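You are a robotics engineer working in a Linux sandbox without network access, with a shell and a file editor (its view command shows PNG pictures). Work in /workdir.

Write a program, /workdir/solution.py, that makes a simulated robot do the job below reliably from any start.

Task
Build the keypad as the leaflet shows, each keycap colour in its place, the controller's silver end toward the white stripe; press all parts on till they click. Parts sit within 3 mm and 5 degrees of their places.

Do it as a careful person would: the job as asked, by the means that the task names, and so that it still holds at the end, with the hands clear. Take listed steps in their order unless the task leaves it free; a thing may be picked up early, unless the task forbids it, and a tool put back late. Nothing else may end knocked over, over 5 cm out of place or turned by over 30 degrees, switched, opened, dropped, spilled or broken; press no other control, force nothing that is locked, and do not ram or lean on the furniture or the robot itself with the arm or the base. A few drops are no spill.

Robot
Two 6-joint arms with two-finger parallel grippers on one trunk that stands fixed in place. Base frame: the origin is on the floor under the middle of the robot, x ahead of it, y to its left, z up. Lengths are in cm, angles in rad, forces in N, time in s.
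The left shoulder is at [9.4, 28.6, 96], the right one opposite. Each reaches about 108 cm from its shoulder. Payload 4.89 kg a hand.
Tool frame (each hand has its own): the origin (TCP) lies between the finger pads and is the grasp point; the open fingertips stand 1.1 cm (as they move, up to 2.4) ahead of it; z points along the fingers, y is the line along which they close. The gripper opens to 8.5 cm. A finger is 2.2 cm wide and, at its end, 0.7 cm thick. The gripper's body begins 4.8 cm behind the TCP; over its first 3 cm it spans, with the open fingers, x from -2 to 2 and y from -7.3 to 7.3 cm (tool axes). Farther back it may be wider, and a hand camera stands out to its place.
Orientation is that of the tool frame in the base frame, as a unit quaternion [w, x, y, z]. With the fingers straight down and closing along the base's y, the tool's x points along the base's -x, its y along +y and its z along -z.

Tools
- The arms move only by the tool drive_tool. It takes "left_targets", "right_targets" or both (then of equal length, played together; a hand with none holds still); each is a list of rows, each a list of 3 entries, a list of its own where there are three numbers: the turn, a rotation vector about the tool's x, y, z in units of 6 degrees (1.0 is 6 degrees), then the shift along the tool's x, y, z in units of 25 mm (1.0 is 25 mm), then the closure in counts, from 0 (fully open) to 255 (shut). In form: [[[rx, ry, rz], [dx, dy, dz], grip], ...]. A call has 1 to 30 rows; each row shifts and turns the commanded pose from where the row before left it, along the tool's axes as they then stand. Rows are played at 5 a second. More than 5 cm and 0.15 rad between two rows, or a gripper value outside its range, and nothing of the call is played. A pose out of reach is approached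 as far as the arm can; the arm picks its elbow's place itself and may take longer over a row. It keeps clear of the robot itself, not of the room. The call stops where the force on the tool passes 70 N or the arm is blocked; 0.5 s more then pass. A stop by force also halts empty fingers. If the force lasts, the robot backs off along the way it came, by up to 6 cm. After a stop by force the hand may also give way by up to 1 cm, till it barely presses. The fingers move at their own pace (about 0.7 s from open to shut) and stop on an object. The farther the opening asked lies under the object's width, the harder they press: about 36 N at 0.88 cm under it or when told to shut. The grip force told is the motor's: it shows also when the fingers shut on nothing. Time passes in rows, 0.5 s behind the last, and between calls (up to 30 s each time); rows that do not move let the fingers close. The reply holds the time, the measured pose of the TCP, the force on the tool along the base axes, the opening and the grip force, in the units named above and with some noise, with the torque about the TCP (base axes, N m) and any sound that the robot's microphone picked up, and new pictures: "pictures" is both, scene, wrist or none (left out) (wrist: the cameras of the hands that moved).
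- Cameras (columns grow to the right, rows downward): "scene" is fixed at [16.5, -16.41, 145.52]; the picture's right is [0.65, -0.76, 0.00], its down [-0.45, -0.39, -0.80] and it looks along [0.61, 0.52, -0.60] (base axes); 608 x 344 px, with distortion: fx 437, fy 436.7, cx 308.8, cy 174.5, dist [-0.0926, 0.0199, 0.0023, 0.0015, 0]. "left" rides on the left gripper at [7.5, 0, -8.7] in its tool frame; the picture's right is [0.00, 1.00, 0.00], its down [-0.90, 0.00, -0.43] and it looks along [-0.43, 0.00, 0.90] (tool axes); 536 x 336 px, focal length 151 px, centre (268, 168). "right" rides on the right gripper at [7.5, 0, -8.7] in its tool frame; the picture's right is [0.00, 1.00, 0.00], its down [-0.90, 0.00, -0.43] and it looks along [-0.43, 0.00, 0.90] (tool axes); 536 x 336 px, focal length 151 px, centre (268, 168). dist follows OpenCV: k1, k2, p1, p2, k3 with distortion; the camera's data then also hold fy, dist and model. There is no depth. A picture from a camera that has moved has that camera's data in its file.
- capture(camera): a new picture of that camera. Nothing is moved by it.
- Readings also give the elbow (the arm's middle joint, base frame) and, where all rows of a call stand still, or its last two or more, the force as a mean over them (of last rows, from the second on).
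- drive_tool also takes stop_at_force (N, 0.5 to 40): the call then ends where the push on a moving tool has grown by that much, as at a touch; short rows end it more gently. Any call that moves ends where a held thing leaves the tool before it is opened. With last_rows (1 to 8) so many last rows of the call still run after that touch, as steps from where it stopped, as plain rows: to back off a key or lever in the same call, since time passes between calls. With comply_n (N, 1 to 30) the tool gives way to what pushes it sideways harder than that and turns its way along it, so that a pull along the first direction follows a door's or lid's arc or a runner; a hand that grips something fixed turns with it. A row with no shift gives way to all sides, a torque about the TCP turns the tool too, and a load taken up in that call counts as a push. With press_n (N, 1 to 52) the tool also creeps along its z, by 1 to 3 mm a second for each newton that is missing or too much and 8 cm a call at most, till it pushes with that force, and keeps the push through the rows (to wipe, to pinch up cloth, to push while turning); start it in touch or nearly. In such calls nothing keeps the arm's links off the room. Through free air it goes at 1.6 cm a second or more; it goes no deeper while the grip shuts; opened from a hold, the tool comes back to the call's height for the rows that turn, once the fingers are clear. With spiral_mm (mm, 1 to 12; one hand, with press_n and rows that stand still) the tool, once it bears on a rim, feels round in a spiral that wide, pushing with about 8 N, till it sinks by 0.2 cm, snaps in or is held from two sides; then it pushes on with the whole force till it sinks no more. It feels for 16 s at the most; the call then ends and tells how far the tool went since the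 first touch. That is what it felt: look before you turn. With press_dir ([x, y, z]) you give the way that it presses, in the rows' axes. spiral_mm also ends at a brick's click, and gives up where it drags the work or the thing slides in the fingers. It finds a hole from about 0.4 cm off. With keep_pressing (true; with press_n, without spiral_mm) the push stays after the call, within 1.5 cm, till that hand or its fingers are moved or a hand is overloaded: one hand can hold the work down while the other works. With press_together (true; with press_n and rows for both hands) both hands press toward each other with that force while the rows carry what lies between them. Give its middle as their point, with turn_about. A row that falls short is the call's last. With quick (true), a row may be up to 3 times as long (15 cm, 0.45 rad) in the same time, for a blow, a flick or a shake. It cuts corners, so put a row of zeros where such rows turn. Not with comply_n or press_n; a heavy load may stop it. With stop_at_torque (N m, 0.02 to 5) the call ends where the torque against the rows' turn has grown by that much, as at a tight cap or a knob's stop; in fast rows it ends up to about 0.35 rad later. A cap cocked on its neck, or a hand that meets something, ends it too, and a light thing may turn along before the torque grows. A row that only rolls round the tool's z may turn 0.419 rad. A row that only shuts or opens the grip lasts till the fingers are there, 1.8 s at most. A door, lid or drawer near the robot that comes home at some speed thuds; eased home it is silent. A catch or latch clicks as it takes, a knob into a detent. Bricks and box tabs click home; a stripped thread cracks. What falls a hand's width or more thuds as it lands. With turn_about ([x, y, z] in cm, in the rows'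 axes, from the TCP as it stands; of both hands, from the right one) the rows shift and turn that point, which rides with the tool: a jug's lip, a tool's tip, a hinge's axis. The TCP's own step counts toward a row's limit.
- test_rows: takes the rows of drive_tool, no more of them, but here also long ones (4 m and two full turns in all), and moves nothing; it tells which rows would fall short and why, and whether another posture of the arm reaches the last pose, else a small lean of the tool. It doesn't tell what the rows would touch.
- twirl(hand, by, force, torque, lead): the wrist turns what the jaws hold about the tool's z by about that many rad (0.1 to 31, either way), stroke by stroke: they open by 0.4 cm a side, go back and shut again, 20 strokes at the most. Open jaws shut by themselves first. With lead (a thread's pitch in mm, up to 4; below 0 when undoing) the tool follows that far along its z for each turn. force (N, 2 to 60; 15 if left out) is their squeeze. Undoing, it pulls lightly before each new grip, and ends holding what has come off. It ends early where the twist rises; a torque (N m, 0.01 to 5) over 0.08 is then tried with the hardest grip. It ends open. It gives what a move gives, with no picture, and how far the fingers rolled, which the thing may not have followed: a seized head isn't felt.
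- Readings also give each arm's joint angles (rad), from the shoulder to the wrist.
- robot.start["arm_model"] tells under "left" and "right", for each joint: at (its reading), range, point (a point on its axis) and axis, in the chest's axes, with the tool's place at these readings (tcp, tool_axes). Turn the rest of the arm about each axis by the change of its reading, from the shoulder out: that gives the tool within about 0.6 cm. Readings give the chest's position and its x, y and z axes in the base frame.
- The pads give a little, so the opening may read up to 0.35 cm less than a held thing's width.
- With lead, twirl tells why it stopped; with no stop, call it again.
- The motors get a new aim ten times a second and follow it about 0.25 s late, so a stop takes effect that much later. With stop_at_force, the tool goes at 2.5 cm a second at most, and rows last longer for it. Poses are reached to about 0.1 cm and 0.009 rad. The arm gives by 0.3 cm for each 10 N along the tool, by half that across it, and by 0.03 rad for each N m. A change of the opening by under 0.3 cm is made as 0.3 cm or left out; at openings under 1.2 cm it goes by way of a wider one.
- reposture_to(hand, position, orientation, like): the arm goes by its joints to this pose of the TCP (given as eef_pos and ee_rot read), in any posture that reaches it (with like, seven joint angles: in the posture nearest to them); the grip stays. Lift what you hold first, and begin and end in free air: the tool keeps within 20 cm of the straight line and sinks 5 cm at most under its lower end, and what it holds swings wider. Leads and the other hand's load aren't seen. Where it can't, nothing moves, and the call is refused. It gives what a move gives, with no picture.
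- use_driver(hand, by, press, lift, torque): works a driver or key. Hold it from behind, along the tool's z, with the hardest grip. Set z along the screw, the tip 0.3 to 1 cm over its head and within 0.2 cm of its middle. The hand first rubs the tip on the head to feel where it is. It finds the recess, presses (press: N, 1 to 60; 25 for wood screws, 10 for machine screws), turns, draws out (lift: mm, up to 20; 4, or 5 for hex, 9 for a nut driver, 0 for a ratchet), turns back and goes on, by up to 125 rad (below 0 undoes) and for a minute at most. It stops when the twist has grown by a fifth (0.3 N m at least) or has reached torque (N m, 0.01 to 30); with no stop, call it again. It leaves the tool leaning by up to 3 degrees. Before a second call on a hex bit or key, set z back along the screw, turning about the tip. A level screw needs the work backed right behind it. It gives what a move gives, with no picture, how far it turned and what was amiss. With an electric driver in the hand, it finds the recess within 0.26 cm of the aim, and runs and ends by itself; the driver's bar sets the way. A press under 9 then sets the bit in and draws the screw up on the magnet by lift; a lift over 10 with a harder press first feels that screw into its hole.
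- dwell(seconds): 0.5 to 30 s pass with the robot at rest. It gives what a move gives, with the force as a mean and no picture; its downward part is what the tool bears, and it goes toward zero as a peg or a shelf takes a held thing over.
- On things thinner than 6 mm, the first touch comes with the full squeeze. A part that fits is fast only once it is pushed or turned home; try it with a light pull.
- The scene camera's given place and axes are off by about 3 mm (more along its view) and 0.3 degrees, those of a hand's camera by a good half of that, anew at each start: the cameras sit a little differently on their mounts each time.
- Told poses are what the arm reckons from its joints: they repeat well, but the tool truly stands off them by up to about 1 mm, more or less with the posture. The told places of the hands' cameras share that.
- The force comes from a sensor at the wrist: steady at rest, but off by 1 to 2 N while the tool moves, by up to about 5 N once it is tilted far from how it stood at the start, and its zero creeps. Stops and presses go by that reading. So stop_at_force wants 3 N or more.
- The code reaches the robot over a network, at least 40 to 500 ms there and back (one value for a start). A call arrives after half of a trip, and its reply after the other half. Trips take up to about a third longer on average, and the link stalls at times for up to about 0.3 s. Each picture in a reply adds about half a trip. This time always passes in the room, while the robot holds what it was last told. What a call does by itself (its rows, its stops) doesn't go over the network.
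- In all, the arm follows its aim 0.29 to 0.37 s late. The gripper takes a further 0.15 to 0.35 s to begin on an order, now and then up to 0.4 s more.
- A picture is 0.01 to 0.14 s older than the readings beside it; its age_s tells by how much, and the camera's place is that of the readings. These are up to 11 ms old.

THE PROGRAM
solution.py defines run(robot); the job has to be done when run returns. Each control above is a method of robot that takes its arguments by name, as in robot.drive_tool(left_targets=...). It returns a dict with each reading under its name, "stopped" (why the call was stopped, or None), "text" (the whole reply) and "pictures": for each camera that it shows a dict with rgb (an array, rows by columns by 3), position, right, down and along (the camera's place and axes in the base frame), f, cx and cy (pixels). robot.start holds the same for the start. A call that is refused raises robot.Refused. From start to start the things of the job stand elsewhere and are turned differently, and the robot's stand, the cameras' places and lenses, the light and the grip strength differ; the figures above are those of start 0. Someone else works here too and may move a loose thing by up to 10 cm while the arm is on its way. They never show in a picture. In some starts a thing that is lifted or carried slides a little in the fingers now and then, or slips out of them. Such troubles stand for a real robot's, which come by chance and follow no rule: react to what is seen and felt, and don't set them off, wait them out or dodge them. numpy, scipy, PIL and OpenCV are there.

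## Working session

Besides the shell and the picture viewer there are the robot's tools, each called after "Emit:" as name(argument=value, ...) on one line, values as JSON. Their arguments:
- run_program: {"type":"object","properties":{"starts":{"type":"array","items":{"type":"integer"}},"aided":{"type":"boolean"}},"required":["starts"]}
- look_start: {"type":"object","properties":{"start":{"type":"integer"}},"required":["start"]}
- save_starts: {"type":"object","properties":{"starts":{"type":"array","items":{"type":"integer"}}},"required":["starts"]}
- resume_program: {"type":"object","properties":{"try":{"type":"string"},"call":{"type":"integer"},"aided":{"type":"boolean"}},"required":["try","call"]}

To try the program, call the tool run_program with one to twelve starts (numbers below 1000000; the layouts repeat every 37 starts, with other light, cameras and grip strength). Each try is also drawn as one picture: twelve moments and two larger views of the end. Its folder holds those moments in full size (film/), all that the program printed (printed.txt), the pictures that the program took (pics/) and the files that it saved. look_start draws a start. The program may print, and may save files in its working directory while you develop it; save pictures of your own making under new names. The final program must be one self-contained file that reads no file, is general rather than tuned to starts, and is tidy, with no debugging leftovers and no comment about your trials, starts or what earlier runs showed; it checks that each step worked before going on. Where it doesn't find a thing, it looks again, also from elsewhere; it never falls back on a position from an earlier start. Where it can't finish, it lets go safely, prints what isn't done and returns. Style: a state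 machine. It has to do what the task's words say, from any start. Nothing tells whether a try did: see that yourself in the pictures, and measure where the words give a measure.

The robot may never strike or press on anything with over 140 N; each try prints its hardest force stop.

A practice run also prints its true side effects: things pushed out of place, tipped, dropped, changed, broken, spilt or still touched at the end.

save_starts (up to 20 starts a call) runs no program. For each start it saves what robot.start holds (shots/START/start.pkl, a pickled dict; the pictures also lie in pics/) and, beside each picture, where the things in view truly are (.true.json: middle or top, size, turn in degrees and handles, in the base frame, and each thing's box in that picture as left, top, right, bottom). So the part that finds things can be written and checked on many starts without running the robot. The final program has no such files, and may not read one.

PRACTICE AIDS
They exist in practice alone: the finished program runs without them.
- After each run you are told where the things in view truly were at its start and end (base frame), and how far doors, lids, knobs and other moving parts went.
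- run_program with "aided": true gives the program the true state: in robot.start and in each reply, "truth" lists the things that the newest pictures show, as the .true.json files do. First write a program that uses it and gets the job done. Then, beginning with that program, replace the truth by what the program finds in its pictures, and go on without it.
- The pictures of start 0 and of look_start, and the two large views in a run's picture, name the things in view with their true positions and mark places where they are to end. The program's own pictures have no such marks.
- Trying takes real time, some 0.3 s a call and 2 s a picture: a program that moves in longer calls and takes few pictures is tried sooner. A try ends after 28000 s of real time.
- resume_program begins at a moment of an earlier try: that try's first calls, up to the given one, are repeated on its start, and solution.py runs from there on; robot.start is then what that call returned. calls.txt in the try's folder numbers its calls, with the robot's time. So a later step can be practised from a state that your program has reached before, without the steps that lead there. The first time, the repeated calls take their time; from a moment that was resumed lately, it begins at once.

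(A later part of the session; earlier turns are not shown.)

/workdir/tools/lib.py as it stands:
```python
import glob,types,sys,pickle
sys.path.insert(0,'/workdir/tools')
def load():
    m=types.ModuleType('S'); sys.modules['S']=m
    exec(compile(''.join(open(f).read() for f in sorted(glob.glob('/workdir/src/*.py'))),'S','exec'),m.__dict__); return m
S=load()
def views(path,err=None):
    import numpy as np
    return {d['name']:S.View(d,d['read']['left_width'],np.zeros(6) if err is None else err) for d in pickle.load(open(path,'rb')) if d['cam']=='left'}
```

```bash
cd /workdir && cat src/d_case.py src/e_parts.py
```

```text
# ----------------------------------------------------------- finding the case

CASE_AGREEMENT = 0.65


def rectangle_edges(centre, half, inset, length=1.1):
    """Short pieces of a rectangle's sides, each as (middle, outward normal, half its length)."""
    pieces = []
    for axis, normal in ((0, X), (0, -X), (1, Y), (1, -Y)):
        reach = half[1 - axis] - inset
        count = max(int(round(2 * reach / length)), 1)
        for i in range(count):
            along = (i + 0.5) / count * 2 * reach - reach
            pieces.append((centre + normal * half[axis] + np.cross(Z, normal) * along, normal, reach / count))
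    return pieces


def case_edges(view, case, hidden, reach):
    """Finds the case's edges within reach (px) of where its pose puts them.

    Gives for each piece of edge that was seen its middle in the case's frame, its pixel,
    its normal in the picture and the axis of the case that it faces along; and for each
    of these two axes the number of pieces that were looked for.
    """
    outline = rectangle_edges(CASE_TOP * Z, CASE_HALF, 0.7)
    holes = [piece for x, y in HOLES for piece in rectangle_edges(np.array([x, y, CASE_TOP]), (HOLE_HALF,) * 2, 0.25)]
    stripe = rectangle_edges(np.array([STRIPE_X, 0, CASE_TOP]), STRIPE_HALF, 0.1)
    steps = np.arange(-reach - 1.5, reach + 1.6, 0.5)
    found, looked_for = [], np.zeros(2)
    for pieces, image, sign in ((outline, view.greyness, -1), (holes, view.brightness, 1),
                                (stripe, view.brightness, -1)):
        middle, normal, half = (np.array(column) for column in zip(*pieces))
        spread = np.cross(Z, normal)[:, None] * (half[:, None] * np.linspace(-0.8, 0.8, 5))[..., None]
        line = view.project(case(middle[:, None] + spread))
        across = (line[:, -1] - line[:, 0]) @ [[0, -1], [1, 0]]
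        across /= np.linalg.norm(across, axis=1, keepdims=True) + 1e-9
        outward = view.project(case(middle + 0.1 * normal)) - line[:, 2]
        across *= np.sign((across * outward).sum(axis=1))[:, None]
        grid = (line[:, :, None] + across[:, None, None] * steps[:, None]).astype(np.float32)
        columns, rows = grid[..., 0].reshape(len(pieces), -1), grid[..., 1].reshape(len(pieces), -1)
        clear = cv2.remap((~hidden).astype(np.uint8), columns, rows, cv2.INTER_NEAREST).reshape(grid.shape[:3])
        profile = cv2.remap(image, columns, rows, cv2.INTER_CUBIC).reshape(grid.shape[:3]).mean(axis=1)
        slope = sign * (profile[:, 4:] + profile[:, 3:-1] - profile[:, 1:-3] - profile[:, :-4]) / 2
        for i in np.flatnonzero(clear[:, :, np.abs(steps) <= 1].all(axis=(1, 2))):
            axis, k = int(normal[i, 1] != 0), int(np.argmax(slope[i]))
            looked_for[axis] += 1
            if 0 < k < slope.shape[1] - 1 and slope[i, k] > 3.5:
                before, peak, after = slope[i, k - 1:k + 2]
                offset = steps[k + 2] + 0.25 * (before - after) / (before - 2 * peak + after - 1e-9)
                found.append(np.r_[middle[i], line[i, 2] + across[i] * offset, across[i], axis])
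    return np.reshape(found, (-1, 8)), looked_for


def edge_misfit(view, case, edges):
    return ((view.project(case(edges[:, :3])) - edges[:, 3:5]) * edges[:, 5:7]).sum(axis=1)


def agreement(misfit, edges, looked_for):
    """The share of edges that are where they should be, along the axis on which it is lower."""
    counts = np.bincount(edges[np.abs(misfit) < 0.8, 7].astype(int), minlength=2)
    return float((counts / np.maximum(looked_for, 4)).min()) if counts.sum() >= 12 else 0.0


def refine_case(view, case, hidden, reaches=(5, 3, 2), free_height=False):
    """Fits the case's pose to its edges. Gives the pose and the share of edges that agree."""
    share, z = 0.0, case.p[2]

    def pose(values):
        return flat_pose(values[0], values[1], values[3] if free_height else z, values[2])

    for reach in reaches:
        edges, looked_for = case_edges(view, case, hidden, reach)
        if len(edges) < 10:
            return case, 0.0
        fit = least_squares(lambda values: edge_misfit(view, pose(values), edges),
                            [*case.p[:2], case.yaw, case.p[2]][:4 if free_height else 3],
                            loss="cauchy", f_scale=0.15 * reach, max_nfev=30)
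        case, share = pose(fit.x), agreement(fit.fun, edges, looked_for)
    return case, share


def stripe_contrast(view, case, hidden):
    """How much brighter the stripe's place is than the top beside it; None if it is hidden."""
    ys = np.linspace(-3.0, 3.0, 13)
    places = case([[(x, y, CASE_TOP) for y in ys] for x in (STRIPE_X, STRIPE_X + 0.65)])
    clear = view.sample((~hidden).astype(np.float32), places).min(axis=0) > 0.9
    stripe, beside = view.sample(view.brightness, places)
    return float(np.median((stripe / (beside + 1))[clear])) if clear.sum() >= 4 else None


def search_case(view, bench_z, hides, free_height=False):
    """Looks for the case anywhere in the view; None if it isn't there.

    hides(pose) gives the pixels in which a case with that pose would be hidden.
    """
    scale, size = 3.0, 59
    xs, ys = (np.arange(low, high, 1 / scale) for low, high in BENCH)
    grid = np.stack([*np.meshgrid(xs, ys), np.full((len(ys), len(xs)), bench_z + CASE_TOP)], axis=-1)
    top_view = view.sample((view.case_grey.astype(np.float32) - view.wood) * ~view.own_hand, grid)
    local = np.stack([*np.meshgrid(*[(np.arange(size) - size // 2) / scale] * 2), np.zeros((size, size))], axis=-1)
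    yaws, scores = np.arange(0, np.pi, np.pi / 30), []
    for yaw in yaws:
        beyond = (np.abs(local @ turn(yaw * Z))[..., :2] - CASE_HALF).max(axis=2)
        pattern = np.select([beyond < -1.2, beyond < 0, beyond < 1.2], [0.4, 1.0, -1.0]).astype(np.float32)
        scores.append(cv2.filter2D(top_view, -1, pattern, borderType=cv2.BORDER_CONSTANT))
    scores = np.array(scores)
    for _ in range(5):
        k, row, column = np.unravel_index(np.argmax(scores), scores.shape)
        alike = np.abs(wrap(yaws - yaws[k], np.pi)) < 0.15
        scores[alike, max(row - 5, 0):row + 6, max(column - 5, 0):column + 6] = -np.inf
        for yaw in (yaws[k], yaws[k] + np.pi):
            guess = flat_pose(xs[column], ys[row], bench_z, yaw)
            case, share = refine_case(view, guess, hides(guess), (5, 3, 2, 2), free_height)
            if share > CASE_AGREEMENT and (stripe_contrast(view, case, hides(case)) or 0) > 1.25:
                return case
    return None


def calibrate(views, case):
    """Fits the camera's mounting error and the case's pose to views of the case from several sides.

    Gives the error, the pose, and the share of edges that agree in the worst view.
    """
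    error, z, spread = np.zeros(6), case.p[2], np.repeat([0.25, 0.005], 3)
    for reach in (7, 4, 2, 2):
        for view in views:
            view.correct(error)
        seen = [case_edges(view, case, view.own_hand, reach) for view in views]

        def misfits(values):
            for view in views:
                view.correct(values[:6])
            pose = flat_pose(values[6], values[7], z, values[8])
            return [edge_misfit(view, pose, edges) for view, (edges, _) in zip(views, seen)]

        fit = least_squares(lambda v: np.concatenate(misfits(v) + [0.3 * v[:6] / spread]),
                            np.r_[error, case.p[:2], case.yaw], loss="soft_l1", f_scale=0.15 * reach, x_scale="jac")
        error, case = fit.x[:6], flat_pose(fit.x[6], fit.x[7], z, fit.x[8])
    return error, case, min(agreement(misfit, *edges) for misfit, edges in zip(misfits(fit.x), seen))


@dataclass
class Keypad:
    """The case and what has been mounted on it."""
    pose: Pose
    mounted: list = field(default_factory=list)

    @property
    def missing_kinds(self):
        return [kind for kind in KINDS if any(place.kind is kind and place not in self.mounted for place in LEAFLET)]

    def hides(self, view, pose=None, extra=()):
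        """The pixels taken by the hand, the mounted parts and these further bodies."""
        bodies = [(pose or self.pose)(place.corners) for place in self.mounted]
        return view.own_hand | view.covered_by([*bodies, *extra], margin=2)

    def outline(self, view, *bodies, margin=1):
        return view.covered_by([self.pose(body) for body in bodies], margin)

    def blots(self, view):
        """The pixels on the case's top, beside its holes, that are far darker than it."""
        top = shrunk(self.outline(view, CASE_FACE), 3) & ~self.outline(view, *HOLE_RIMS)
        return top & (view.rgb[..., 1] < 0.5 * view.level_of(view.case_grey, 12, PAINT["case"]))

    def own_pixels(self, view):
        """The pixels of the case's walls and features and of the mounted parts, but for what lies on them."""
        outline = partial(self.outline, view)
        walls = outline(CASE_BODY) & ~shrunk(outline(CASE_FACE, margin=0), 1)
        features = [(walls | outline(STRIPE, *SCREWS, *SHAFT_BODIES), [PAINT["cream"]]),
                    (outline(SOCKET_BOARD), [PAINT["socket"]])]
        for i, place in enumerate(self.mounted):
            above = [other.corners for other in self.mounted[i + 1:] if other.shares_spot_with(place)]
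            features.append((outline(place.corners, margin=2) & ~shrunk(outline(*above, margin=0), 1),
                             [solid.colour for solid in place.kind.solids]))
        covered, explained = np.zeros_like(view.dull), view.dull.copy()
        for mask, colours in features:
            covered |= mask
            distances = np.linalg.norm(view.chroma[mask][:, None] - chroma(np.array(colours)), axis=2)
            explained[mask] |= (distances < 0.35).any(axis=1)
        return covered & ~without_slivers(~explained, 2)

    def heights(self, points, margin=0.0):
        """How high over the bench the keypad stands under each point, or within the margin round it."""
        local, heights = self.pose.inverse()(points)[..., :2], 0.0
        for body in (CASE_BODY, SOCKET, *SHAFT_BODIES, *(place.corners for place in self.mounted)):
            low, high = body.min(axis=0), body.max(axis=0)
            under = ((local > low[:2] - margin) & (local < high[:2] + margin)).all(axis=-1)
            heights = np.maximum(heights, high[2] * under)
        return heights

    def follow(self, view, extra=()):
        """Brings the pose up to date from this view. Says whether the case was seen."""
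        pose, share = refine_case(view, self.pose, self.hides(view, extra=extra))
        if share < CASE_AGREEMENT:
            pose = search_case(view, self.pose.p[2], lambda guess: self.hides(view, guess, extra))
        if pose is not None:
            self.pose = pose
        return pose is not None


# ---------------------------------------------------------- finding the parts

BLUR = 1.35
COLOUR_NOISE = 5.0
LEAST_SHARE = 0.45


def coverage(polygons, pixels):
    """How much of each pixel each polygon covers. The polygons are convex, with an even number of corners."""
    edges = np.roll(polygons, -1, axis=1) - polygons
    inward = edges[..., ::-1] * np.float32((1, -1)) / (BLUR * np.linalg.norm(edges, axis=2, keepdims=True) + 1e-9)
    inside = np.tanh(inward @ pixels - (inward * polygons).sum(axis=2, keepdims=True))
    half = polygons.shape[1] // 2
    return np.maximum(inside[:, :half] + inside[:, half:], 0).prod(axis=1) / 2 ** half


def softened(misfit):
    """Shrinks large colour misfits, so that what the model doesn't hold has little say."""
    size = (misfit ** 2).sum(axis=1, keepdims=True) / 16 + 1e-9
    return misfit * np.sqrt(np.log1p(size) / size)


class Patch:
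    """The pixels round a spot, as their departure from the ground there.

    Shade on the ground counts little. Other plain things that reach into the patch are left out,
    but for the pixels that are presumed to be the part's own.
    """

    def __init__(self, view, spot, radius, hidden, own=False):
        self.view = view
        centre = view.project(spot)
        reach = np.linalg.norm(view.project(spot + radius * np.eye(3)) - centre, axis=1).max() + 3
        rows, columns = np.indices(hidden.shape)
        distance = np.hypot(columns - centre[0], rows - centre[1])
        used = (distance < reach) & ~hidden
        rim = used & (distance > reach - 3)
        wood_share = (rim & view.wood).sum() / max(rim.sum(), 10)
        self.in_the_open, on_wood = wood_share > 0.85, wood_share > 0.3
        colours = view.rgb[rim & (view.wood if on_wood else view.dull)]
        ground = np.median(colours, axis=0) if len(colours) else np.float32(PAINT["case"])
        along = np.outer(ground, ground) / (ground @ ground + 1e-9)
        self.weights = (np.eye(3) - along) / COLOUR_NOISE + along / (COLOUR_NOISE + 0.15 * np.linalg.norm(ground))
        other = used & view.dull
        other[other] = np.linalg.norm((view.rgb[other] - ground) @ self.weights, axis=1) > 2.5
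        _, labels, stats, _ = cv2.connectedComponentsWithStats((other & ~(view.wood & on_wood)).astype(np.uint8))
        foreign = (stats[:, cv2.CC_STAT_AREA] < 0.4 * reach ** 2) & (not on_wood)
        foreign[labels[rim]], foreign[0] = True, False
        used &= ~grown(foreign[labels], 1) | own
        self.usable = used.sum() > 0.4 * reach ** 2
        self.pixels = np.float32([columns[used], rows[used]])
        self.ground = ground @ self.weights
        self.seen = (view.rgb[used] - ground) @ self.weights
        self.light = float(view.light[used].mean()) if self.usable else 1.0
        self.unexplained = float((softened(self.seen) ** 2).sum()) + 1e-9

    def draw(self, kind, pose):
        """Each visible face's share of each pixel, and the colour it should have."""
        eye = pose.inverse()(self.view.camera.p)
        free = np.ones(self.pixels.shape[1], np.float32)
        shares, colours = [], []
        for solid in (kind.solids[::-1] if eye[2] > kind.middle[2] else kind.solids):
            corners = pose(solid.corners)
            outline = self.view.project(corners).astype(np.float32)
            covered = 0.0
            for faces in solid.faces:
                first, second, third = corners[faces[:, :3].T]
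                normals = np.cross(second - first, third - second)
                normals /= np.linalg.norm(normals, axis=1, keepdims=True)
                visible = ((self.view.camera.p - first) * normals).sum(axis=1) > 0
                share = coverage(outline[faces[visible]], self.pixels)
                covered = covered + share.sum(axis=0)
                shares.append(share * free)
                steep = 1 - normals[visible, 2:]
                mirrored = (WOOD / WOOD[1]) ** (solid.gloss * steep)
                colours.append(self.light * solid.colour * (1 - 0.3 * steep) * mirrored)
            free = free * np.maximum(1 - covered, 0)
        return np.vstack(shares), np.vstack(colours)

    def in_sight(self, kind, pose):
        """The share of the part's outline that falls on pixels of the patch."""
        outline = cv2.convexHull(self.view.project(pose(kind.corners)).astype(np.float32))
        return float(self.draw(kind, pose)[0].sum() / cv2.contourArea(outline))

    def misfit(self, kind, pose):
        """What is left of the patch after taking away the part, with each face as bright as fits best."""
        shares, colours = self.draw(kind, pose)
        colours = colours @ self.weights
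        left = self.seen + np.outer(shares.sum(axis=0), self.ground) - shares.T @ colours
        stiffness = shares @ shares.T * (colours @ colours.T) + np.diag(8 + 4 * shares.sum(axis=1))
        change = np.linalg.solve(stiffness, (shares @ left * colours).sum(axis=1))
        return softened(left - shares.T @ (np.clip(change, -0.55, 0.6)[:, None] * colours)).ravel()


@dataclass
class Sighting:
    kind: Kind
    pose: Pose
    cost: float = np.inf
    share: float = 0.0               # how much of what was seen there it explains
    in_the_open: bool = True         # with nothing but bare wood round it
    raised: bool = False             # not lying flat on the bench

    @property
    def middle(self):
        return self.pose(self.kind.middle)

    @property
    def corners(self):
        return self.pose(self.kind.corners)

    @property
    def floor(self):
        return self.corners[:, 2].min()

    @property
    def tilt(self):
        return angle_between(self.pose.R[:, 2], Z)

    def at_floor(self, floor, view):
        """The same, moved along the view's line of sight till it lies on that floor."""
        ray = self.middle - view.camera.p
        return replace(self, pose=self.pose.shifted(ray * (floor - self.floor) / ray[2]))


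def fit_part(patches, kind, pose, rounds, free=False):
    """Slides and turns the part till it explains the patches best; if free, it also lifts and tilts it."""
    ways = np.eye(6) if free else np.eye(6)[[0, 1, 5]]

    def moved(pose, step):
        shift, spin = np.split(step @ ways, 2)
        middle, spin = pose(kind.middle), turn(spin / kind.radius)
        return Pose(middle + spin @ (pose.p - middle) + shift, spin @ pose.R)

    def misfit(pose):
        return np.concatenate([patch.misfit(kind, pose) for patch in patches])

    left = misfit(pose)
    for _ in range(rounds):
        slopes = np.array([misfit(moved(pose, nudge)) - left for nudge in 0.02 * np.eye(len(ways))]) / 0.02
        stiffness = slopes @ slopes.T
        step = -np.linalg.solve(stiffness + (0.01 * stiffness[0, 0] + 1) * np.eye(len(slopes)), slopes @ left)
        tries = [moved(pose, step * min(stretch, 0.5 / (np.abs(step).max() + 1e-9))) for stretch in (1, 2.5)]
        lefts = [misfit(tried) for tried in tries]
        best = int(np.argmin([each @ each for each in lefts]))
        if lefts[best] @ lefts[best] >= left @ left:
            break
        pose, left = tries[best], lefts[best]
        if np.abs(step).max() < 0.004:
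            break
    cost = float(left @ left)
    share = 1 - cost / sum(patch.unexplained for patch in patches)
    share *= min(max(patch.in_sight(kind, pose) for patch in patches) / 0.55, 1.0)
    return Sighting(kind, pose, cost, share, patches[0].in_the_open)


def guesses(kind, spot, floor, rests):
    """Poses to start a fit from: each of these ways to lie, turned in steps."""
    for rest in rests:
        period = kind.period if abs(rest[2, 2]) > 0.99 else 4 * QUARTER
        for yaw in np.arange(0, max(period, 0.1), np.pi / 5):
            yield Sighting(kind, kind.resting(spot[0], spot[1], floor, turn(yaw * Z) @ rest))


def best_fit(patches, fits, free):
    for keep, rounds, used, freed in ((None, 1, patches[:1], False), (8, 2, patches, free), (3, 8, patches, free)):
        fits = [fit_part(used, fit.kind, fit.pose, rounds, freed) for fit in fits[:keep]]
        fits.sort(key=lambda fit: fit.cost)
    return fits[0]


def identify(patches, spot, floor, kinds, enough=1.0, free=False):
    """The kind of part, and its pose, that explain the patches best.

    An upright part that explains more than the share `enough` ends the search.
    """
    upright = best_fit(patches, [fit for kind in kinds for fit in guesses(kind, spot, floor, kind.rests[:1])], free)
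    if upright.share > enough:
        return upright
    lying = best_fit(patches, [fit for kind in kinds for fit in guesses(kind, spot, floor, kind.rests[1:])], free)
    return lying if 1.15 * lying.cost < upright.cost else upright
```

```bash
cd /workdir && cat src/e_spots.py src/f_arm.py src/g_plan.py
```

```text
class TopView:
    """A view laid flat on a level plane, as far as it isn't seen too slantwise."""
    SCALE = 6                        # cells in a cm

    def __init__(self, view, z):
        self.view, self.z = view, z
        reach = 1.45 * (view.camera.p[2] - z)
        xs, ys = (np.arange(middle - reach, middle + reach, 1 / self.SCALE) for middle in view.camera.p[:2])
        self.grid = np.stack([*np.meshgrid(xs, ys), np.full((len(ys), len(xs)), z)], axis=-1)
        self.seen = self.of(~view.own_hand) & (np.linalg.norm(self.grid[..., :2] - view.camera.p[:2], axis=2) < reach)
        self.wood, self.colours = self.of(view.wood), view.sample(view.rgb, self.grid)

    def of(self, mask):
        return self.view.shows(mask, self.grid)

    def blobs(self, mask, least_area):
        count, labels, stats, _ = cv2.connectedComponentsWithStats(mask.astype(np.uint8))
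        return [labels == i for i in range(1, count) if stats[i, cv2.CC_STAT_AREA] > least_area * self.SCALE ** 2]

    def extent(self, blob):
        middle = self.grid[blob].mean(axis=0)
        return middle, float(np.linalg.norm(self.grid[blob] - middle, axis=1).max())

    def halves(self, blob):
        """The blob cut in two across its length."""
        offsets = self.grid - self.extent(blob)[0]
        beyond = offsets @ np.linalg.svd(offsets[blob], full_matrices=False)[2][0] > 0
        return blob & beyond, blob & ~beyond

    def printed_sheets(self):
        """The view's pixels that show a leaflet. A pale part that touches one is cut off along its edge."""
        view, sheets = self.view, []
        pale = self.of(view.coloured_like(PAINT["white"], 0.12) & (view.rgb[..., 1] > 95) & ~view.own_hand)
        for blob in self.blobs(without_slivers(pale, 1), 45):
            sheet, (rows, columns) = hull_of(blob), np.indices(blob.shape)
            outline = cv2.findContours(blob.astype(np.uint8), cv2.RETR_EXTERNAL, cv2.CHAIN_APPROX_SIMPLE)[0][0]
            corners = cv2.approxPolyDP(outline, 2.0, True)[:, 0]
            for (x, y), (dx, dy) in zip(corners, np.roll(corners, -1, axis=0) - corners):
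                length = np.hypot(dx, dy)
                beyond = sheet & ((rows - y) * dx - (columns - x) * dy > 2 * length)
                if length > 6 * self.SCALE and (beyond & self.wood).sum() > 0.4 * beyond.sum():
                    sheet &= ~beyond
            sheets.append(self.grid[sheet])
        return view.covered_by(sheets, margin=2)

    def small_things(self, odd, known, whole):
        """Masks of what could be loose parts, or only of those seen whole, given the pixels that are odd or known."""
        known = self.of(known)
        jutting = ~self.wood & ~grown(without_slivers(~self.wood | known, 8), 1)
        mask = self.of(odd) | without_slivers(jutting & self.seen, 2)
        for area, most in ((~self.wood, 45), (self.wood, 6)):
            for island in self.blobs(without_slivers(area, 1), 0.6):
                if island.sum() < most * self.SCALE ** 2:
                    mask |= island
        bench = grown(hull_of(without_slivers(self.wood, 3)), 9)
        card = grown(without_slivers(self.of(self.view.card), 2), 2)
        mask &= self.seen & bench & ~card & ~known
        rim = grown(~(self.seen & bench), 1) & whole
        mask = without_slivers(shrunk(grown(mask, 1), 1), 1)
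        return [blob for blob in self.blobs(mask, 0.6) if not (blob & rim).any()]


def likely_kinds(kinds, colours, radius):
    """Those of the kinds that a blob with these pixels and this radius could be."""
    def distance(paint):
        return np.quantile(np.linalg.norm(chroma(colours) - chroma(np.array(PAINT[paint])), axis=1), 0.15)

    distances = {kind: min(map(distance, kind.paints)) for kind in KINDS if kind.radius < 2 * radius + 0.2}
    limit = max(min(distances.values(), default=0.0) + 0.2, 0.4)
    return [kind for kind, each in distances.items() if kind in kinds and each < limit]


class Search:
    """Looks for loose parts in one view."""

    def __init__(self, view, keypad):
        self.view, self.keypad, self.bench_z = view, keypad, keypad.pose.p[2]
        self.top = TopView(view, self.bench_z + 0.8)
        self.odd = ~view.dull | keypad.blots(view)
        self.known = view.own_hand | keypad.own_pixels(view) | self.top.printed_sheets()

    def floors(self, pixel):
        """The heights at which something that is seen at this pixel could lie."""
        def under(height, margin):
            return self.keypad.heights(self.view.on_plane(pixel, self.bench_z + height + 0.8), margin)

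        heights = ((0.0, under(0.0, -0.3) == 0), (CASE_TOP, under(CASE_TOP, 0.0) > 0), (3.5, under(3.5, 0.3) > 2.9))
        return [self.bench_z + height for height, possible in heights if possible]

    def hidden_by(self, parts):
        return self.known | self.view.covered_by([part.corners for part in parts], margin=1)

    def vetted(self, fit):
        """The fit, with less of a share if it lies among other things and its outline doesn't stand out from them."""
        trust = 1.0 if fit.in_the_open else np.clip((self.view.edge_share(fit.corners) - 0.5) / 0.35, 0, 1)
        return replace(fit, share=fit.share * trust)

    def fits(self, blob, hidden, hasty):
        """The part that explains the blob best, for each height at which it could lie."""
        view, (middle, radius) = self.view, self.top.extent(blob)
        kinds, pixel = likely_kinds(self.keypad.missing_kinds, self.top.colours[blob], radius), view.project(middle)
        patch = Patch(view, middle, max(radius, 1.4), hidden, view.covered_by([self.top.grid[blob]]))
        if not (kinds and patch.usable and radius < 5.5):
            return []
        enough = 0.75 if hasty and patch.in_the_open else 1.0
        return [self.vetted(replace(identify([patch], view.on_plane(pixel, floor + 0.8), floor, kinds, enough),
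                                    raised=floor > self.bench_z)) for floor in self.floors(pixel)]

    def patch_round(self, part, hidden):
        """A patch in which all pixels within the part's outline count, but for the hidden ones."""
        own = self.view.covered_by([part.corners]) & ~hidden
        return Patch(self.view, part.middle, part.kind.radius + 0.4, (self.known | hidden) & ~own, own)

    def refit(self, part, neighbours=()):
        """Fits a part anew where it is thought to be. That proves less than finding it, so its share is less."""
        hidden = self.keypad.hides(self.view) & self.known | self.view.covered_by([each.corners for each in neighbours])
        for _ in range(2):
            patch = self.patch_round(part, hidden)
            if not patch.usable:
                return replace(part, share=0.0)
            fit = identify([patch], part.middle, part.floor, [part.kind], free=part.raised)
            part = replace(fit.at_floor(part.floor, self.view), share=fit.share - 0.1, raised=part.raised)
        return self.vetted(part)

    def parts_in(self, blob, hasty):
        """The parts that make up a blob: mostly one, but they may touch."""
        top, parts = self.top, []
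        while blob is not None and len(parts) < 3:
            hidden = self.hidden_by(parts)
            fits = self.fits(blob, hidden, hasty)
            if all(fit.share < 0.6 for fit in fits) and 1.6 < top.extent(blob)[1] < 5.5:
                for half, other in permutations(top.halves(blob)):
                    fits += [replace(fit, share=fit.share - 0.15)
                             for fit in self.fits(half, hidden | self.view.covered_by([top.grid[other]]), hasty)]
            if all(fit.share < LEAST_SHARE for fit in fits):
                fits = [self.refit(fit, parts) for fit in fits if fit.share > 0.12]
            if all(fit.share < LEAST_SHARE for fit in fits):
                break
            parts.append(max(fits, key=lambda fit: fit.share))
            rest = without_slivers(blob & ~top.of(self.view.covered_by([parts[-1].corners], margin=2)), 2)
            blob = max(top.blobs(rest, 0.8), key=np.sum, default=None)
        return [replace(part, in_the_open=part.in_the_open and len(parts) == 1) for part in parts]

    def parts(self, near=None):
        """The loose parts that the view shows, or only those near a place."""
        blobs = self.top.small_things(self.odd, self.known, whole=near is None)
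        if near is not None:
            near = self.view.on_plane(self.view.project(near), self.top.z)
            blobs = [blob for blob in blobs if np.linalg.norm(self.top.grid[blob] - near, axis=1).min() < 1.5]
        return [part for blob in blobs for part in self.parts_in(blob, hasty=near is None)]

    def find_again(self, expected):
        """The part that was seen before as this view shows it, or None; and the other parts near it."""
        def distance(part):
            return np.linalg.norm(self.view.project(part.middle) - self.view.project(expected.middle))

        nearby = sorted(self.parts(expected.middle), key=distance)
        for part in nearby:
            if part.kind is expected.kind:
                return part, [other for other in nearby if other is not part]
        others = [part for part in nearby if distance(part) > 8 or part.share > 0.65]
        part = self.refit(expected, others)
        return part if part.share > LEAST_SHARE else None, others

    def right_end_up(self, part):
        """A hollow part that stands on an end, turned over if need be: its foot is up if the view shows the hole."""
        if not part.kind.hollow or part.raised or abs(part.pose.R[2, 2]) < 0.99:
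            return part
        ring = np.array([turn(angle * Z) @ X for angle in np.arange(12) * np.pi / 6])
        hole, face = self.view.sample(self.view.brightness, part.middle + part.kind.middle + [0.12 * ring, 0.62 * ring])
        if (hole.mean() < 0.8 * np.median(face)) == (part.tilt > QUARTER):
            return part
        return replace(part, pose=part.pose @ Pose(2 * part.kind.middle, turn(np.pi * X)))

    def confirms(self, kind, pose):
        """Whether the view shows an upright part of this kind at this pose."""
        patch = self.patch_round(Sighting(kind, pose), self.view.own_hand)
        fit = patch.usable and fit_part([patch], kind, pose, 5)
        return bool(fit) and fit.share > LEAST_SHARE and np.linalg.norm(fit.pose.p - pose.p) < 0.35


def study(first, second, part, neighbours):
    """Works out from the searches of two views how a part that the first one showed lies, and how high."""
    kind, bench_z = part.kind, first.bench_z
    hidden = [search.hidden_by(neighbours) for search in (first, second)]
    spots = []
    for floor in bench_z + np.arange(0.0, 4.0, 0.5):
        pose = part.at_floor(floor, first.view).pose
        patch = Patch(second.view, pose(kind.middle), kind.radius + 0.6, hidden[1])
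        if patch.usable:
            fit = fit_part([patch], kind, pose, 1)
            spots.append((patch.unexplained - fit.cost, pose(kind.middle)))
    spot = max(spots, key=lambda each: each[0])[1] if spots else part.middle
    patches = [Patch(search.view, spot, kind.radius + 0.3, mask) for search, mask in zip((first, second), hidden)]
    if not all(patch.usable for patch in patches):
        return part
    on_bench = identify(patches, spot, bench_z, [kind])
    if part.in_the_open and on_bench.share > 0.7:
        return on_bench
    raised = replace(identify(patches, spot, spot[2] - kind.middle[2], [kind], free=True), raised=True)
    return raised if (1.1 if raised.floor > bench_z + 0.3 else 1.5) * raised.cost < on_bench.cost else on_bench


# -------------------------------------------------------------------- the arm

ROW_TURN, ROW_SHIFT = np.radians(6), 2.5
SHOULDER = np.array([6.0, 42.0, 96.0])


def counts(opening):
    return int(np.clip(round((8.52 - opening) / 0.0333), 0, 255))


def reachable(tool):
    """Whether the left arm can take this pose, and keeps off the bench, the wall and the leaflets in it."""
    wrist = tool.p - 24.2 * tool.R[:, 2]
    distance, bearing = np.hypot(*(wrist - SHOULDER)[:2]), heading(wrist - SHOULDER)
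    offset = np.arcsin(13.4 / distance)
    outward = turn((bearing + offset) * Z)[:, 0]
    lean = np.arctan2(tool.R[:, 2] @ outward, -tool.R[2, 2])
    forearm_end = ((distance * np.cos(offset) - 10 * np.cos(lean)) * outward
                   + (wrist[2] - SHOULDER[2] - 10 * np.sin(lean)) * Z)
    clear = SHOULDER[2] + forearm_end[2] > USUAL_BENCH_Z + 11
    clear &= all(y + radius < WALL_Y and x + radius < LEAFLET_X + LEAFLET_SLANT * (z - USUAL_BENCH_Z)
                 for (x, y, z), radius in ((tool(CAMERA_MOUNT.p), 3.5), (wrist, 6.5), (SHOULDER + forearm_end, 7.5)))
    yaw = hand_yaw(tool.R)
    return clear and np.linalg.norm(forearm_end) < 80.7 and max(abs(yaw), abs(yaw - bearing - offset)) < np.radians(150)


class Arm:
    """Moves one hand through poses given in the base frame."""

    def __init__(self, robot, side):
        self.robot, self.side = robot, side
        self.reading = robot.start
        self.aim = self.pose
        self.grip = counts(self.opening)
        self.clicked = False

    @property
    def pose(self):
        w, *xyz = self.reading[f"{self.side}_ee_rot"]
        return Pose(np.array(self.reading[f"{self.side}_eef_pos"], float), Rotation.from_quat([*xyz, w]).as_matrix())

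    @property
    def opening(self):
        return self.reading[f"{self.side}_width"]

    def rows_to(self, start, end, step):
        spin = Rotation.from_matrix(start.R.T @ end.R).as_rotvec()
        count = int(np.ceil(max(np.linalg.norm(end.p - start.p) / step, np.linalg.norm(spin) / 0.14, 1)))
        return [[(spin / count / ROW_TURN).tolist(),
                 ((end.p - start.p) @ start.R @ turn(spin * i / count) / count / ROW_SHIFT).tolist(), self.grip]
                for i in range(count)]

    def rest(self, count):
        return [[[0, 0, 0], [0, 0, 0], self.grip]] * count

    def play(self, rows, **options):
        for i in range(0, len(rows), 30):
            self.reading = self.robot.drive_tool(**{f"{self.side}_targets": rows[i:i + 30]}, **options)
            self.clicked |= "snap" in str(self.reading.get("heard"))
            if self.reading["stopped"]:
                break
        return self.reading["stopped"]

    def move(self, *poses, step=4.0, **options):
        """Goes through the poses on straight lines. Gives why it stopped short, if it did."""
        rows = [row for a, b in zip((self.aim, *poses), poses) for row in self.rows_to(a, b, step) + self.rest(1)]
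        stopped = self.play(rows, **options)
        goal, now = poses[-1], self.pose
        lag = Rotation.from_matrix(goal.R.T @ now.R).as_rotvec()
        share = 1.0 if stopped or np.linalg.norm(now.p - goal.p) > 0.4 else 0.3
        self.aim = Pose(goal.p + share * (now.p - goal.p), goal.R @ turn(share * lag))
        return stopped

    def feel(self, goal, step=0.5):
        """Goes toward the goal till the hand touches something. Gives how far it stayed short."""
        stopped = self.move(goal, step=step, stop_at_force=4)
        return float(np.linalg.norm(self.pose.p - goal.p)) if stopped else 0.0

    def settle(self, goal):
        """Takes out what the hand stands off sideways from the goal. It sinks a little, so that no joint sticks."""
        for _ in range(3):
            stopped = self.move(self.aim.shifted((goal.p - self.pose.p) * (1, 1, 0) - 0.1 * Z))
            if stopped or np.linalg.norm((goal.p - self.pose.p)[:2]) < 0.05:
                break
        return stopped

    def rise(self, by):
        return self.move(self.aim.shifted(by * Z), step=3.0)

    def set_opening(self, opening):
        self.grip = counts(opening)
        self.play(self.rest(1))

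    def press(self, force, rows, **options):
        self.play(self.rest(rows), press_n=force, **options)
        self.aim = self.pose


# ------------------------------------------------------------ planning grasps

LEAST_LEAN, MOST_LEAN = np.radians(-34), np.radians(56)
FINGER_HALF = 1.1
FINGER_PLAY = 1.2                    # how much wider than the part the fingers open, where there is room
FLOOR_GAP = 0.17                     # the least that a fingertip keeps off the floor
LEAST_BITE = 0.45                    # how far at least the fingertips reach down a part


def hand_points(width, opening):
    """Points on the fingertips' way to a part this wide, and on the rest of the hand, in the tool's frame."""
    gap, across = opening / 2, np.linspace(-FINGER_HALF, FINGER_HALF, 5)
    shells = (
        (across, np.linspace(width / 2 + 0.1, gap + 0.75, 4), TIP),                    # fingertips
        (across, (gap + 1.1,), 1.4), (across, (gap + 1.5,), 0.4),                      # the fingers' backs
        ((-1.9, 1.9), (gap, gap + 1.4), -1.4), ((-1.3, 1.3), (gap + 2.9,), -1.8),      # knuckles
        ((-2.4, 10.0), (0.0, 3.0), -6.0),                                              # body and camera
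    )
    return np.vstack([box_corners(xs, side * np.array(ys), (z,)) for xs, ys, z in shells for side in (-1, 1)])


@dataclass
class Grasp:
    part: Sighting
    tool: Pose
    cost: float
    direct: bool = False             # whether the part can be pressed on as it is held
    release_lean: float = 0.0        # the hand's lean for putting the part down
    spare: float = 0.0               # how much higher the hand may stay and still get the part
    play: float = FINGER_PLAY
    blocked: bool = False            # whether something may be in the fingers' way

    @property
    def hold(self):
        """The part's pose in the tool's frame."""
        return self.tool.inverse() @ self.part.pose

    @property
    def width(self):
        return float(np.ptp(self.hold(self.part.kind.corners)[:, 1]))

    @property
    def opening(self):
        return self.width + self.play


class Surroundings:
    """How high things stand round the hand, from the keypad's shape and from what the views show."""
    STEP, REACH = 0.2, 20.0

    def __init__(self, views, keypad, ignored=()):
        self.bench_z = keypad.pose.p[2]
        steps = np.arange(-self.REACH, self.REACH, self.STEP)
        self.grid = np.stack([*np.meshgrid(steps, steps, indexing="ij"), np.zeros((len(steps),) * 2)], axis=-1)
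        self.grid += (*views[0].tool.p[:2], self.bench_z)
        seen, bare, flat, dull = evidence = np.zeros((4, len(steps), len(steps)), bool)
        for view in views:
            known = ~keypad.hides(view, extra=[keypad.pose(CASE_BODY), *ignored])
            for height in (0.1, 1.1):
                evidence |= [view.shows(mask & known, self.grid + height * Z)
                             for mask in (known, view.wood, view.wood | view.card, view.dull)]
        taken = without_slivers(seen & ~flat & hull_of(bare), 1)
        heights = np.maximum(taken * np.where(dull, TRAY_TOP, CASE_TOP), keypad.heights(self.grid))
        self.heights = [cv2.dilate(heights, disc(radius)) for radius in (0, 1, 3)]
        self.room = cv2.distanceTransform((bare & (heights == 0)).astype(np.uint8), cv2.DIST_L2, 5) * self.STEP

    def overlaps(self, tool, width, opening):
        """How far each point of the hand would have to rise to clear what is under it, next to it, and near it."""
        points = tool(hand_points(width, opening))
        i, j = np.clip(np.round((points - self.grid[0, 0])[:, :2] / self.STEP).astype(int), 0, len(self.grid) - 1).T
        return np.maximum([self.bench_z + heights[i, j] - points[:, 2] + 0.1 for heights in self.heights], 0.0)

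    def fitted(self, grasp):
        """The grasp, opened less or held higher if things are in its way, with the cost of that."""
        options = []
        for play in (FINGER_PLAY, 0.6):
            overlaps = self.overlaps(grasp.tool, grasp.width, grasp.width + play)
            rise = min(overlaps[1].max(), grasp.spare)
            in_the_way = np.clip((overlaps.max(axis=1) - rise) / (0.3, 0.3, 1.0), 0, 1)
            cost = (2 * rise + in_the_way @ (10, 10, 1.5) + 60 * np.mean(overlaps[0] > rise + 0.2)
                    + 2 * (FINGER_PLAY - play))
            options.append(replace(grasp, tool=grasp.tool.shifted(rise * Z), cost=grasp.cost + cost,
                                   spare=grasp.spare - rise, play=play, blocked=in_the_way[1] > 0.5))
        return min(options, key=lambda option: option.cost)

    def free_spots(self, room):
        """Places on bare wood with at least this much room round them, the handiest first."""
        fit = self.room >= room
        spots = self.grid[fit]
        merit = (np.minimum(self.room[fit], room + 3)
                 - 0.08 * np.linalg.norm(spots - self.grid.mean(axis=(0, 1)), axis=1)
                 - 0.5 * np.maximum(np.linalg.norm((spots - SHOULDER)[:, :2], axis=1) - 80, 0))
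        return spots[np.argsort(-merit)]


def mounting_poses(hold, kind, seat):
    """The tool's poses within reach that put a part so held on this seat, the least turned first."""
    tools = [seat @ likeness @ hold.inverse() for likeness in kind.likenesses]
    tools = [tool for tool in tools if abs(tool.R[:, 1] @ (seat @ kind.mounting_hand).R[:, 1]) > 0.99]
    return sorted((tool for tool in tools if reachable(tool.shifted(4 * Z))), key=lambda tool: abs(hand_yaw(tool.R)))


def direct_grasps(part, seat):
    kind, half_turn = part.kind, Pose(np.zeros(3), turn(np.pi * Z))
    for likeness in kind.likenesses if kind.period < 6 else (*kind.likenesses, half_turn):
        tool = part.pose @ likeness @ kind.mounting_hand
        lowest = tool(box_corners((-FINGER_HALF, FINGER_HALF), (0,), (TIP,)))[:, 2].min()
        if abs(tool.R[2, 1]) < 0.05 and LEAST_LEAN < hand_lean(tool.R) < MOST_LEAN and lowest > part.floor + FLOOR_GAP:
            for mounting in mounting_poses(tool.inverse() @ part.pose, kind, seat)[:1]:
                yield Grasp(part, tool, 0.3 * abs(hand_yaw(tool.R)) + 0.2 * abs(hand_yaw(mounting.R)), direct=True)


def level_axes(part):
    """The level directions along which the fingers can close on the part."""
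    kind = part.kind
    axes = [sign * axis for axis in np.eye(3) for sign in (1, -1)]
    if not kind.period and abs(part.pose.R[2, 2]) > 0.9:
        axes = [likeness.R[:, 0] for likeness in kind.likenesses]
    return [part.pose.R @ axis for axis in axes if abs(part.pose.R[2] @ axis) < 0.1]


def deepest_hold(part, yaw, lean, release_lean, sideways=np.linspace(-0.6, 0.6, 13)):
    """The tool's pose that takes in most of the part, with the fingers off the floor at both leans."""
    R = hand_axes(yaw, lean)
    corners = (part.corners - part.middle) @ R
    depth = np.full(len(sideways), 0.5)
    for down in (np.array([-np.sin(each), 0, np.cos(each)]) for each in (lean, release_lean)):
        spare = (corners @ down).max() - FLOOR_GAP - FINGER_HALF * abs(down[0]) - sideways * down[0]
        depth = np.minimum(depth, spare / down[2])
    best = np.argmax(depth - 0.2 * np.abs(sideways))
    return Pose(part.middle + R @ (sideways[best], 0, depth[best] - TIP), R), depth[best]


def regrasps(part):
    """Grasps after which the part is put down again, nearer or more upright than it was."""
    rests = np.abs(np.radians((0, *part.kind.tilts)))
    for axis in level_axes(part):
        yaw, up = wrap(heading(axis) - QUARTER), part.pose.R[:, 2]
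        tilt = np.arctan2(np.cross(Z, up) @ axis, up[2]) if abs(up @ axis) < 0.1 else None
        for lean in np.linspace(LEAST_LEAN, MOST_LEAN, 11):
            turns = [0.0] if tilt is None else [np.sign(tilt) * rest - tilt for rest in rests]
            for release_lean in np.unique(np.clip(lean + np.array(turns), LEAST_LEAN, MOST_LEAN)):
                after = part.tilt if tilt is None else abs(wrap(tilt + release_lean - lean))
                rest = rests[np.argmin(np.abs(rests - after))]
                tool, depth = deepest_hold(part, yaw, lean, release_lean)
                height = ((part.middle - part.corners) @ turn((lean - release_lean) * axis)[:, 2]).max()
                cost = (3 + 2.5 * rest + 9 * abs(after - rest) + 4 * max(height - part.kind.middle[2], 0) - depth
                        + 0.3 * abs(yaw) + 0.5 * (lean ** 2 + release_lean ** 2))
                yield Grasp(part, tool, cost, release_lean=release_lean)


def plain_lifts(part):
    """Grasps from any side and as high as need be, that only get the part out of a tight spot."""
    normals = part.pose.R[:, np.abs(part.pose.R[2]) < 0.8].T
    for yaw in wrap(heading(min(normals, key=lambda normal: abs(normal[2]))) + np.arange(16) * np.pi / 8):
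        askew = np.arccos(min(np.abs(normals @ hand_axes(yaw)[:, 1]).max(), 1.0))
        for lean, sideways in product(np.radians((0, -12, -24, 12)), (0.0, -0.7, 0.7)):
            tool, _ = deepest_hold(part, yaw, lean, lean, np.array([sideways]))
            spare = max(part.corners[:, 2].max() - LEAST_BITE - tool(TIP * Z)[2], 0.0)
            cost = 5 + 2.5 * part.tilt + 4 * askew + 4 * abs(lean) + 0.3 * abs(yaw) + abs(sideways)
            yield Grasp(part, tool, cost, release_lean=lean, spare=spare)


def plan_grasp(part, seat, surroundings=None, failed=()):
    """The best way to take the part; None if it is out of reach. Tool poses that failed before are shunned."""
    grasps = [*plain_lifts(part), *(() if part.raised else (*direct_grasps(part, seat), *regrasps(part)))]
    best = None
    for grasp in sorted(grasps, key=lambda grasp: grasp.cost):
        if best and grasp.cost >= best.cost:
            break
        if reachable(grasp.tool) and reachable(grasp.tool.shifted(4 * Z)):
            grasp = surroundings.fitted(grasp) if surroundings else grasp
            grasp.cost += 2.5 * sum(np.linalg.norm(tool.p - grasp.tool.p) < 1.5
                                    and np.trace(tool.R.T @ grasp.tool.R) > 2.7 for tool in failed)
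            best = grasp if best is None or grasp.cost < best.cost else best
    return best


def release_poses(grasp, spot, seat):
    """The tool's poses that put the held part down on the spot; first those that suit the next grasp."""
    kind = grasp.part.kind

    def next_cost(tool):
        following = plan_grasp(Sighting(kind, tool @ grasp.hold), seat)
        return following.cost if following else np.inf

    tools = [kind.resting(*spot, hand_axes(yaw, grasp.release_lean) @ grasp.hold.R) @ grasp.hold.inverse()
             for yaw in (0.0, QUARTER, -QUARTER)]
    return sorted((tool for tool in tools if reachable(tool.shifted(4 * Z))), key=next_cost)


def looking_poses(spot, yaw):
    """Poses from which the camera sees the spot just in front of the fingers: at this yaw, and from the side."""
    outward = [hand_axes(heading(spot - SHOULDER), lean) for lean in np.radians((0, -8, -16, -23))]
    aside = [hand_axes(yaw + each) for each in np.copysign(QUARTER, yaw) * np.array([-1, 1])]
    choices = [[Pose(spot - 6.6 * R[:, 2], R) for R in axes]
               for axes in ([hand_axes(yaw), *outward], aside + outward[::-1])]
    return [tool for tools in choices for tool in islice(filter(reachable, tools), 1)]


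def survey_poses(case, sweep):
    """Poses whose views together cover the bench; later sweeps look from other places, and closely at the keypad."""
    aside, yaw = 9.0 * np.sin(2.0 * sweep), min(0.7 * sweep, 1.4) * np.sin(2.0 * sweep)
    near = [Pose(np.array([77.0, y + aside, case.p[2] + 15]), hand_axes(yaw)) for y in (20, 43, 66)]
    far = [Pose(np.array([91.0, y - aside, case.p[2] + 17]), hand_axes(0, -0.35)) for y in (20, 43, 66)]
    close = [Pose(case.p + turn(each * Z) @ (2.0, 0.0, 10.0), hand_axes(each))
             for each in (yaw - 1.0, yaw + 1.0) if sweep]
    return [tool for tool in near + far + close if reachable(tool)]
```

```bash
cd /workdir && cat exp/dev.py exp/drop.py && cat tools/rv.py && ls runs | tail -15 && ls runs/025_start86 && wc runs/025_start86/note.txt
```

```text
# ---- development wrapper (never in the final file)
import time as _time, traceback as _tb, pickle as _pk
np.set_printoptions(precision=2, suppress=True, linewidth=200)
_NAMES={'key switch':SWITCH,'controller board':CONTROLLER,'keypad screen':SCREEN,'brass knob':KNOB}
def _kind(n): return _NAMES.get(n) or CAPS.get(n.split()[0])
class _Robot:
    def __init__(s,r): s.r=r; s.start=r.start; s.Refused=r.Refused; s.truth=r.start.get('truth'); s.n=0; s.clock=0
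    def capture(s,**k):
        s.n+=1; r=s.r.capture(**k); s.truth=r.get('truth'); return r
    def drive_tool(s,**k):
        s.n+=1
        try: r=s.r.drive_tool(**k)
        except s.r.Refused as e: P('   REFUSED',e); raise
        s.clock=r['clock']; st=r['stopped']
        if 'press_n' in k: P(f"   [{s.n}] press {k['press_n']} {k.get('spiral_mm')} at",np.array(r['left_eef_pos']),'gap %.2f'%s.gap(r),r.get('heard'),(st or '')[30:55],[l[41:] for l in r['text'].split('\n') if 'first touch' in l],'F',r['left_contact_force'],'w',r['left_width'])
        elif st or r.get('heard'): P(f'   [{s.n}] STOP',(st or '')[:130],r.get('heard'),r['left_eef_pos'],r['left_contact_force'])
        odd=[l for l in r['text'].split('\n') if l and not l.startswith(('left','right','chest','clock','heard','stopped','the left tool went','truth'))]
        if odd and odd!=getattr(s,'odd',0): P('   TEXT',str(odd)[:300])
        s.odd=odd
        return r
_F=open('note.txt','w')
def P(*a): print(*a,file=_F,flush=True)
class DevJob(Job):
    looks=[]
    def look(s,tool=None):
        v=Job.look(s,tool); s.looks.append(dict(n=s.robot.n,opening=s.arm.opening,err=s.mount_error,truth=s.robot.truth,state=s.state,bench=s.bench_z,keypad=s.keypad and (s.keypad.pose.p,s.keypad.pose.yaw,[LEAFLET.index(p) for p in s.keypad.mounted]))); return v
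    def terr(s,part):
        ts=[t for t in s.robot.truth or [] if _kind(t['name']) is part.kind]
        if not ts: return ''
        t=min(ts,key=lambda t:np.linalg.norm(part.middle-t['centre']))
        return f"ERR {part.middle-t['centre']} yaw {np.degrees(wrap(part.pose.yaw-np.radians(t['yaw']),part.kind.period or 1e-6)):.0f} true tilt {t['tilt']}"
    def cerr(s):
        ts=[t for t in s.robot.truth or [] if t['name']=='keypad case']
        return ts and f"CERR {s.keypad.pose.p[:2]-ts[0]['centre'][:2]} {np.degrees(wrap(s.keypad.pose.yaw-np.radians(ts[0]['yaw']))):.1f}" or ''
    def report(s,name):
        if name in('find_case','feel_bench') and s.keypad: return f'{s.keypad.pose.p} {s.cerr()}'
        if name=='calibrate': return f"{s.mount_error*(1,1,1,57,57,57)} missing {dict(Counter(p.kind.name for p in LEAFLET)-Counter(p.kind.name for p in s.loose))} extra {dict(Counter(p.kind.name for p in s.loose)-Counter(p.kind.name for p in LEAFLET))}"
        if name=='choose' and s.part and s.to_do: return f'{s.place} {s.part.middle} {s.part.share:.2f}'
        if name=='approach':
            g=s.grasp; p=s.part
            return f"{p.middle} tilt {np.degrees(p.tilt):.0f} share {p.share:.2f} open {p.in_the_open} raised {p.raised} {s.terr(p)} "+(f"| direct {g.direct} yaw {np.degrees(hand_yaw(g.tool.R)):.0f} lean {np.degrees(hand_lean(g.tool.R)):.0f}>{np.degrees(g.release_lean):.0f} cost {g.cost:.1f} spare {g.spare:.1f} play {g.play}" if g and g.part is p else '')
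        if name=='grip': return f"w {s.arm.opening} ({s.grasp.width:.2f}) f {s.arm.reading['left_finger_force']} hold {s.grasp.hold.p}"
        if name=='carry': return f"{s.cerr()} foot-seat {(s.arm.pose@s.grasp.hold).p-s.seat.p} case {s.keypad.pose.p[:2]} {s.terr(Sighting(s.place.kind,s.arm.pose@s.grasp.hold))}"
        if name=='set_down': return f'{s.loose[-1].middle} tilt {np.degrees(s.loose[-1].tilt):.0f} yaw {np.degrees(hand_yaw(s.arm.aim.R)):.0f}'
        return ''
def _wrap(name):
    def f(s):
        s.state=name; n=s.robot.n
        try: r=getattr(Job,name)(s)
        except Setback: P(f'{n:4d} {s.robot.clock:6.1f} {name} SETBACK',[f'{x.name}:{x.lineno}' for x in _tb.extract_tb(__import__("sys").exc_info()[2])[1:]],'w',s.arm.opening); s.odd.append(name+'!'); raise
        except Exception: P('Traceback',_tb.format_exc()[-600:]); s.odd.append('EXC'); raise
        if name in('survey','set_down','push_home'): s.odd.append(name)
        P(f'{n:4d} {s.robot.clock:6.1f} {name}>{r.name}',s.report(name)); return r
    return f
for _s in State:
    if _s is not State.DONE: setattr(DevJob,_s.name.lower(),_wrap(_s.name.lower()))
def run(robot):
    job=DevJob(_Robot(robot)); job.robot.gap=lambda r:r['left_eef_pos'][2]+((job.arm.pose.R@job.grasp.hold.p)[2] if job.gripped else -TIP-job.place.kind.size[2])-job.seat.p[2]; job.odd=[]; t=_time.process_time()
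    try: (HOOK(job) if 'HOOK' in globals() else None); job.run()
    except Exception: P(_tb.format_exc()); print('CRASH',_tb.format_exc()[-300:])
    _pk.dump(job.looks,open('looks.pkl','wb')); print(f'calls {job.robot.n} cpu {_time.process_time()-t:.0f}',dict(Counter(job.odd)))

def HOOK(job):
    rng=np.random.default_rng(int(abs(job.robot.start['left_eef_pos'][0])*100)+SEED); done=set(); carry=job.carry
    def dropping():
        k=LEAFLET.index(job.place)
        if k in done or rng.random()>(RATE if k<16 else 0.8): done.add(k); return carry()
        done.add(k); mode=rng.choice(MODES); a=rng.uniform(0,6.28)
        if mode=='keypad': p=job.keypad.pose((rng.uniform(-5.5,5.5),rng.uniform(-4.8,4.8),0))
        elif mode=='seat': p=job.seat.p+rng.normal(0,0.6,3)
        elif mode=='rim': p=job.keypad.pose((rng.uniform(-6,6),rng.choice([-6.2,6.2]),0))
        elif mode=='far': p=np.array([rng.uniform(93,97),rng.uniform(24,60),0])
        elif mode=='tray': p=np.array([74.5+rng.uniform(-5,5),53.7+rng.uniform(-6,6),0])
        elif mode=='near' and job.loose: o=job.loose[rng.integers(len(job.loose))]; p=o.middle+(o.kind.radius+0.9)*np.array([np.cos(a),np.sin(a),0])
        else: p=job.arm.aim.p+rng.random()*(job.seat.p-job.arm.aim.p)
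        p[0]=max(p[0],68)
        for _ in range(5):
            R=hand_axes(rng.uniform(-1,1),rng.uniform(-0.55,0.95)*rng.choice([0.15,1]))
            t=job.over(p,TRAVEL_HEIGHT+0.2,R); t=t.shifted((p-(t@job.grasp.hold)(job.place.kind.middle))*(1,1,0))
            if reachable(t): break
        else: return carry()
        job.travel(t); job.arm.set_opening(job.arm.opening+1.5); job.gripped=0.0
        P('DROP',job.place,mode,p[:2]); raise Setback
    job.carry=dropping
"""views of a dev run: Run('015').view(n), .keypad(n), .truth(n)"""
from lib import *; import numpy as np,cv2,json,time,collections
np.set_printoptions(precision=2,suppress=True,linewidth=170)
class Run:
    def __init__(s,tag):
        s.dir=glob.glob(f'/workdir/runs/{tag}' if '_' in tag else f'/workdir/runs/{tag}_*')[0]; L=pickle.load(open(s.dir+'/looks.pkl','rb'))
        fs=sorted((f for f in glob.glob(s.dir+'/pics/*_left.png')),key=lambda f:int(f.split('/')[-1].split('_')[0]))[-len(L):]
        s.L={l['n']:dict(l,file=f) for l,f in zip(L,fs)}
    def view(s,n):
        l=s.L[n]; j=json.load(open(l['file'][:-3]+'json')); j['rgb']=cv2.imread(l['file'])[...,::-1]; v=S.View(j,l['opening'],l['err']); v.raw=j['rgb']; return v
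    def keypad(s,n):
        p,yaw,m=s.L[n]['keypad']; return S.Keypad(S.flat_pose(*p,yaw),[S.LEAFLET[i] for i in m])
    def truth(s,n): return s.L[n]['truth']
def sheet(ims,k,f='/workdir/v/a.png'):
    ims=list(ims); k=min(k,len(ims))
    while len(ims)%k: ims.append(ims[0]*0)
    cv2.imwrite(f,np.vstack([np.hstack(ims[i:i+k]) for i in range(0,len(ims),k)])[...,::-1])
def crop(v,p,h,im=None,size=360):
    c=v.project(np.array(p,float)).round().astype(int)+200
    return cv2.resize(np.pad(v.raw if im is None else im,((200,200),(200,200),(0,0)))[c[1]-h:c[1]+h,c[0]-h:c[0]+h],(size,size),interpolation=cv2.INTER_CUBIC)
if __name__=='__main__':
    R=Run(sys.argv[1]); ims=[]
    for n in map(int,sys.argv[2].split(',')):
        v=R.view(n); im=np.ascontiguousarray(crop(v,sys.argv[3:6],int(sys.argv[6])) if len(sys.argv)>3 else v.raw)
        cv2.putText(im,str(n),(4,16),0,.55,(255,255,0),1); ims.append(im)
    sheet(ims,4 if len(sys.argv)>3 else 3)
024_start1046
024_start1056
024_start1057
024_start1058
024_start1072
025_start81
025_start82
025_start83
025_start85
025_start86
025_start87
025_start88
025_start89
025_start90
025_start91
calls.txt
film
film.png
looks.pkl
note.txt
pics
printed.txt
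solution.py
  428  6440 37292 runs/025_start86/note.txt
```

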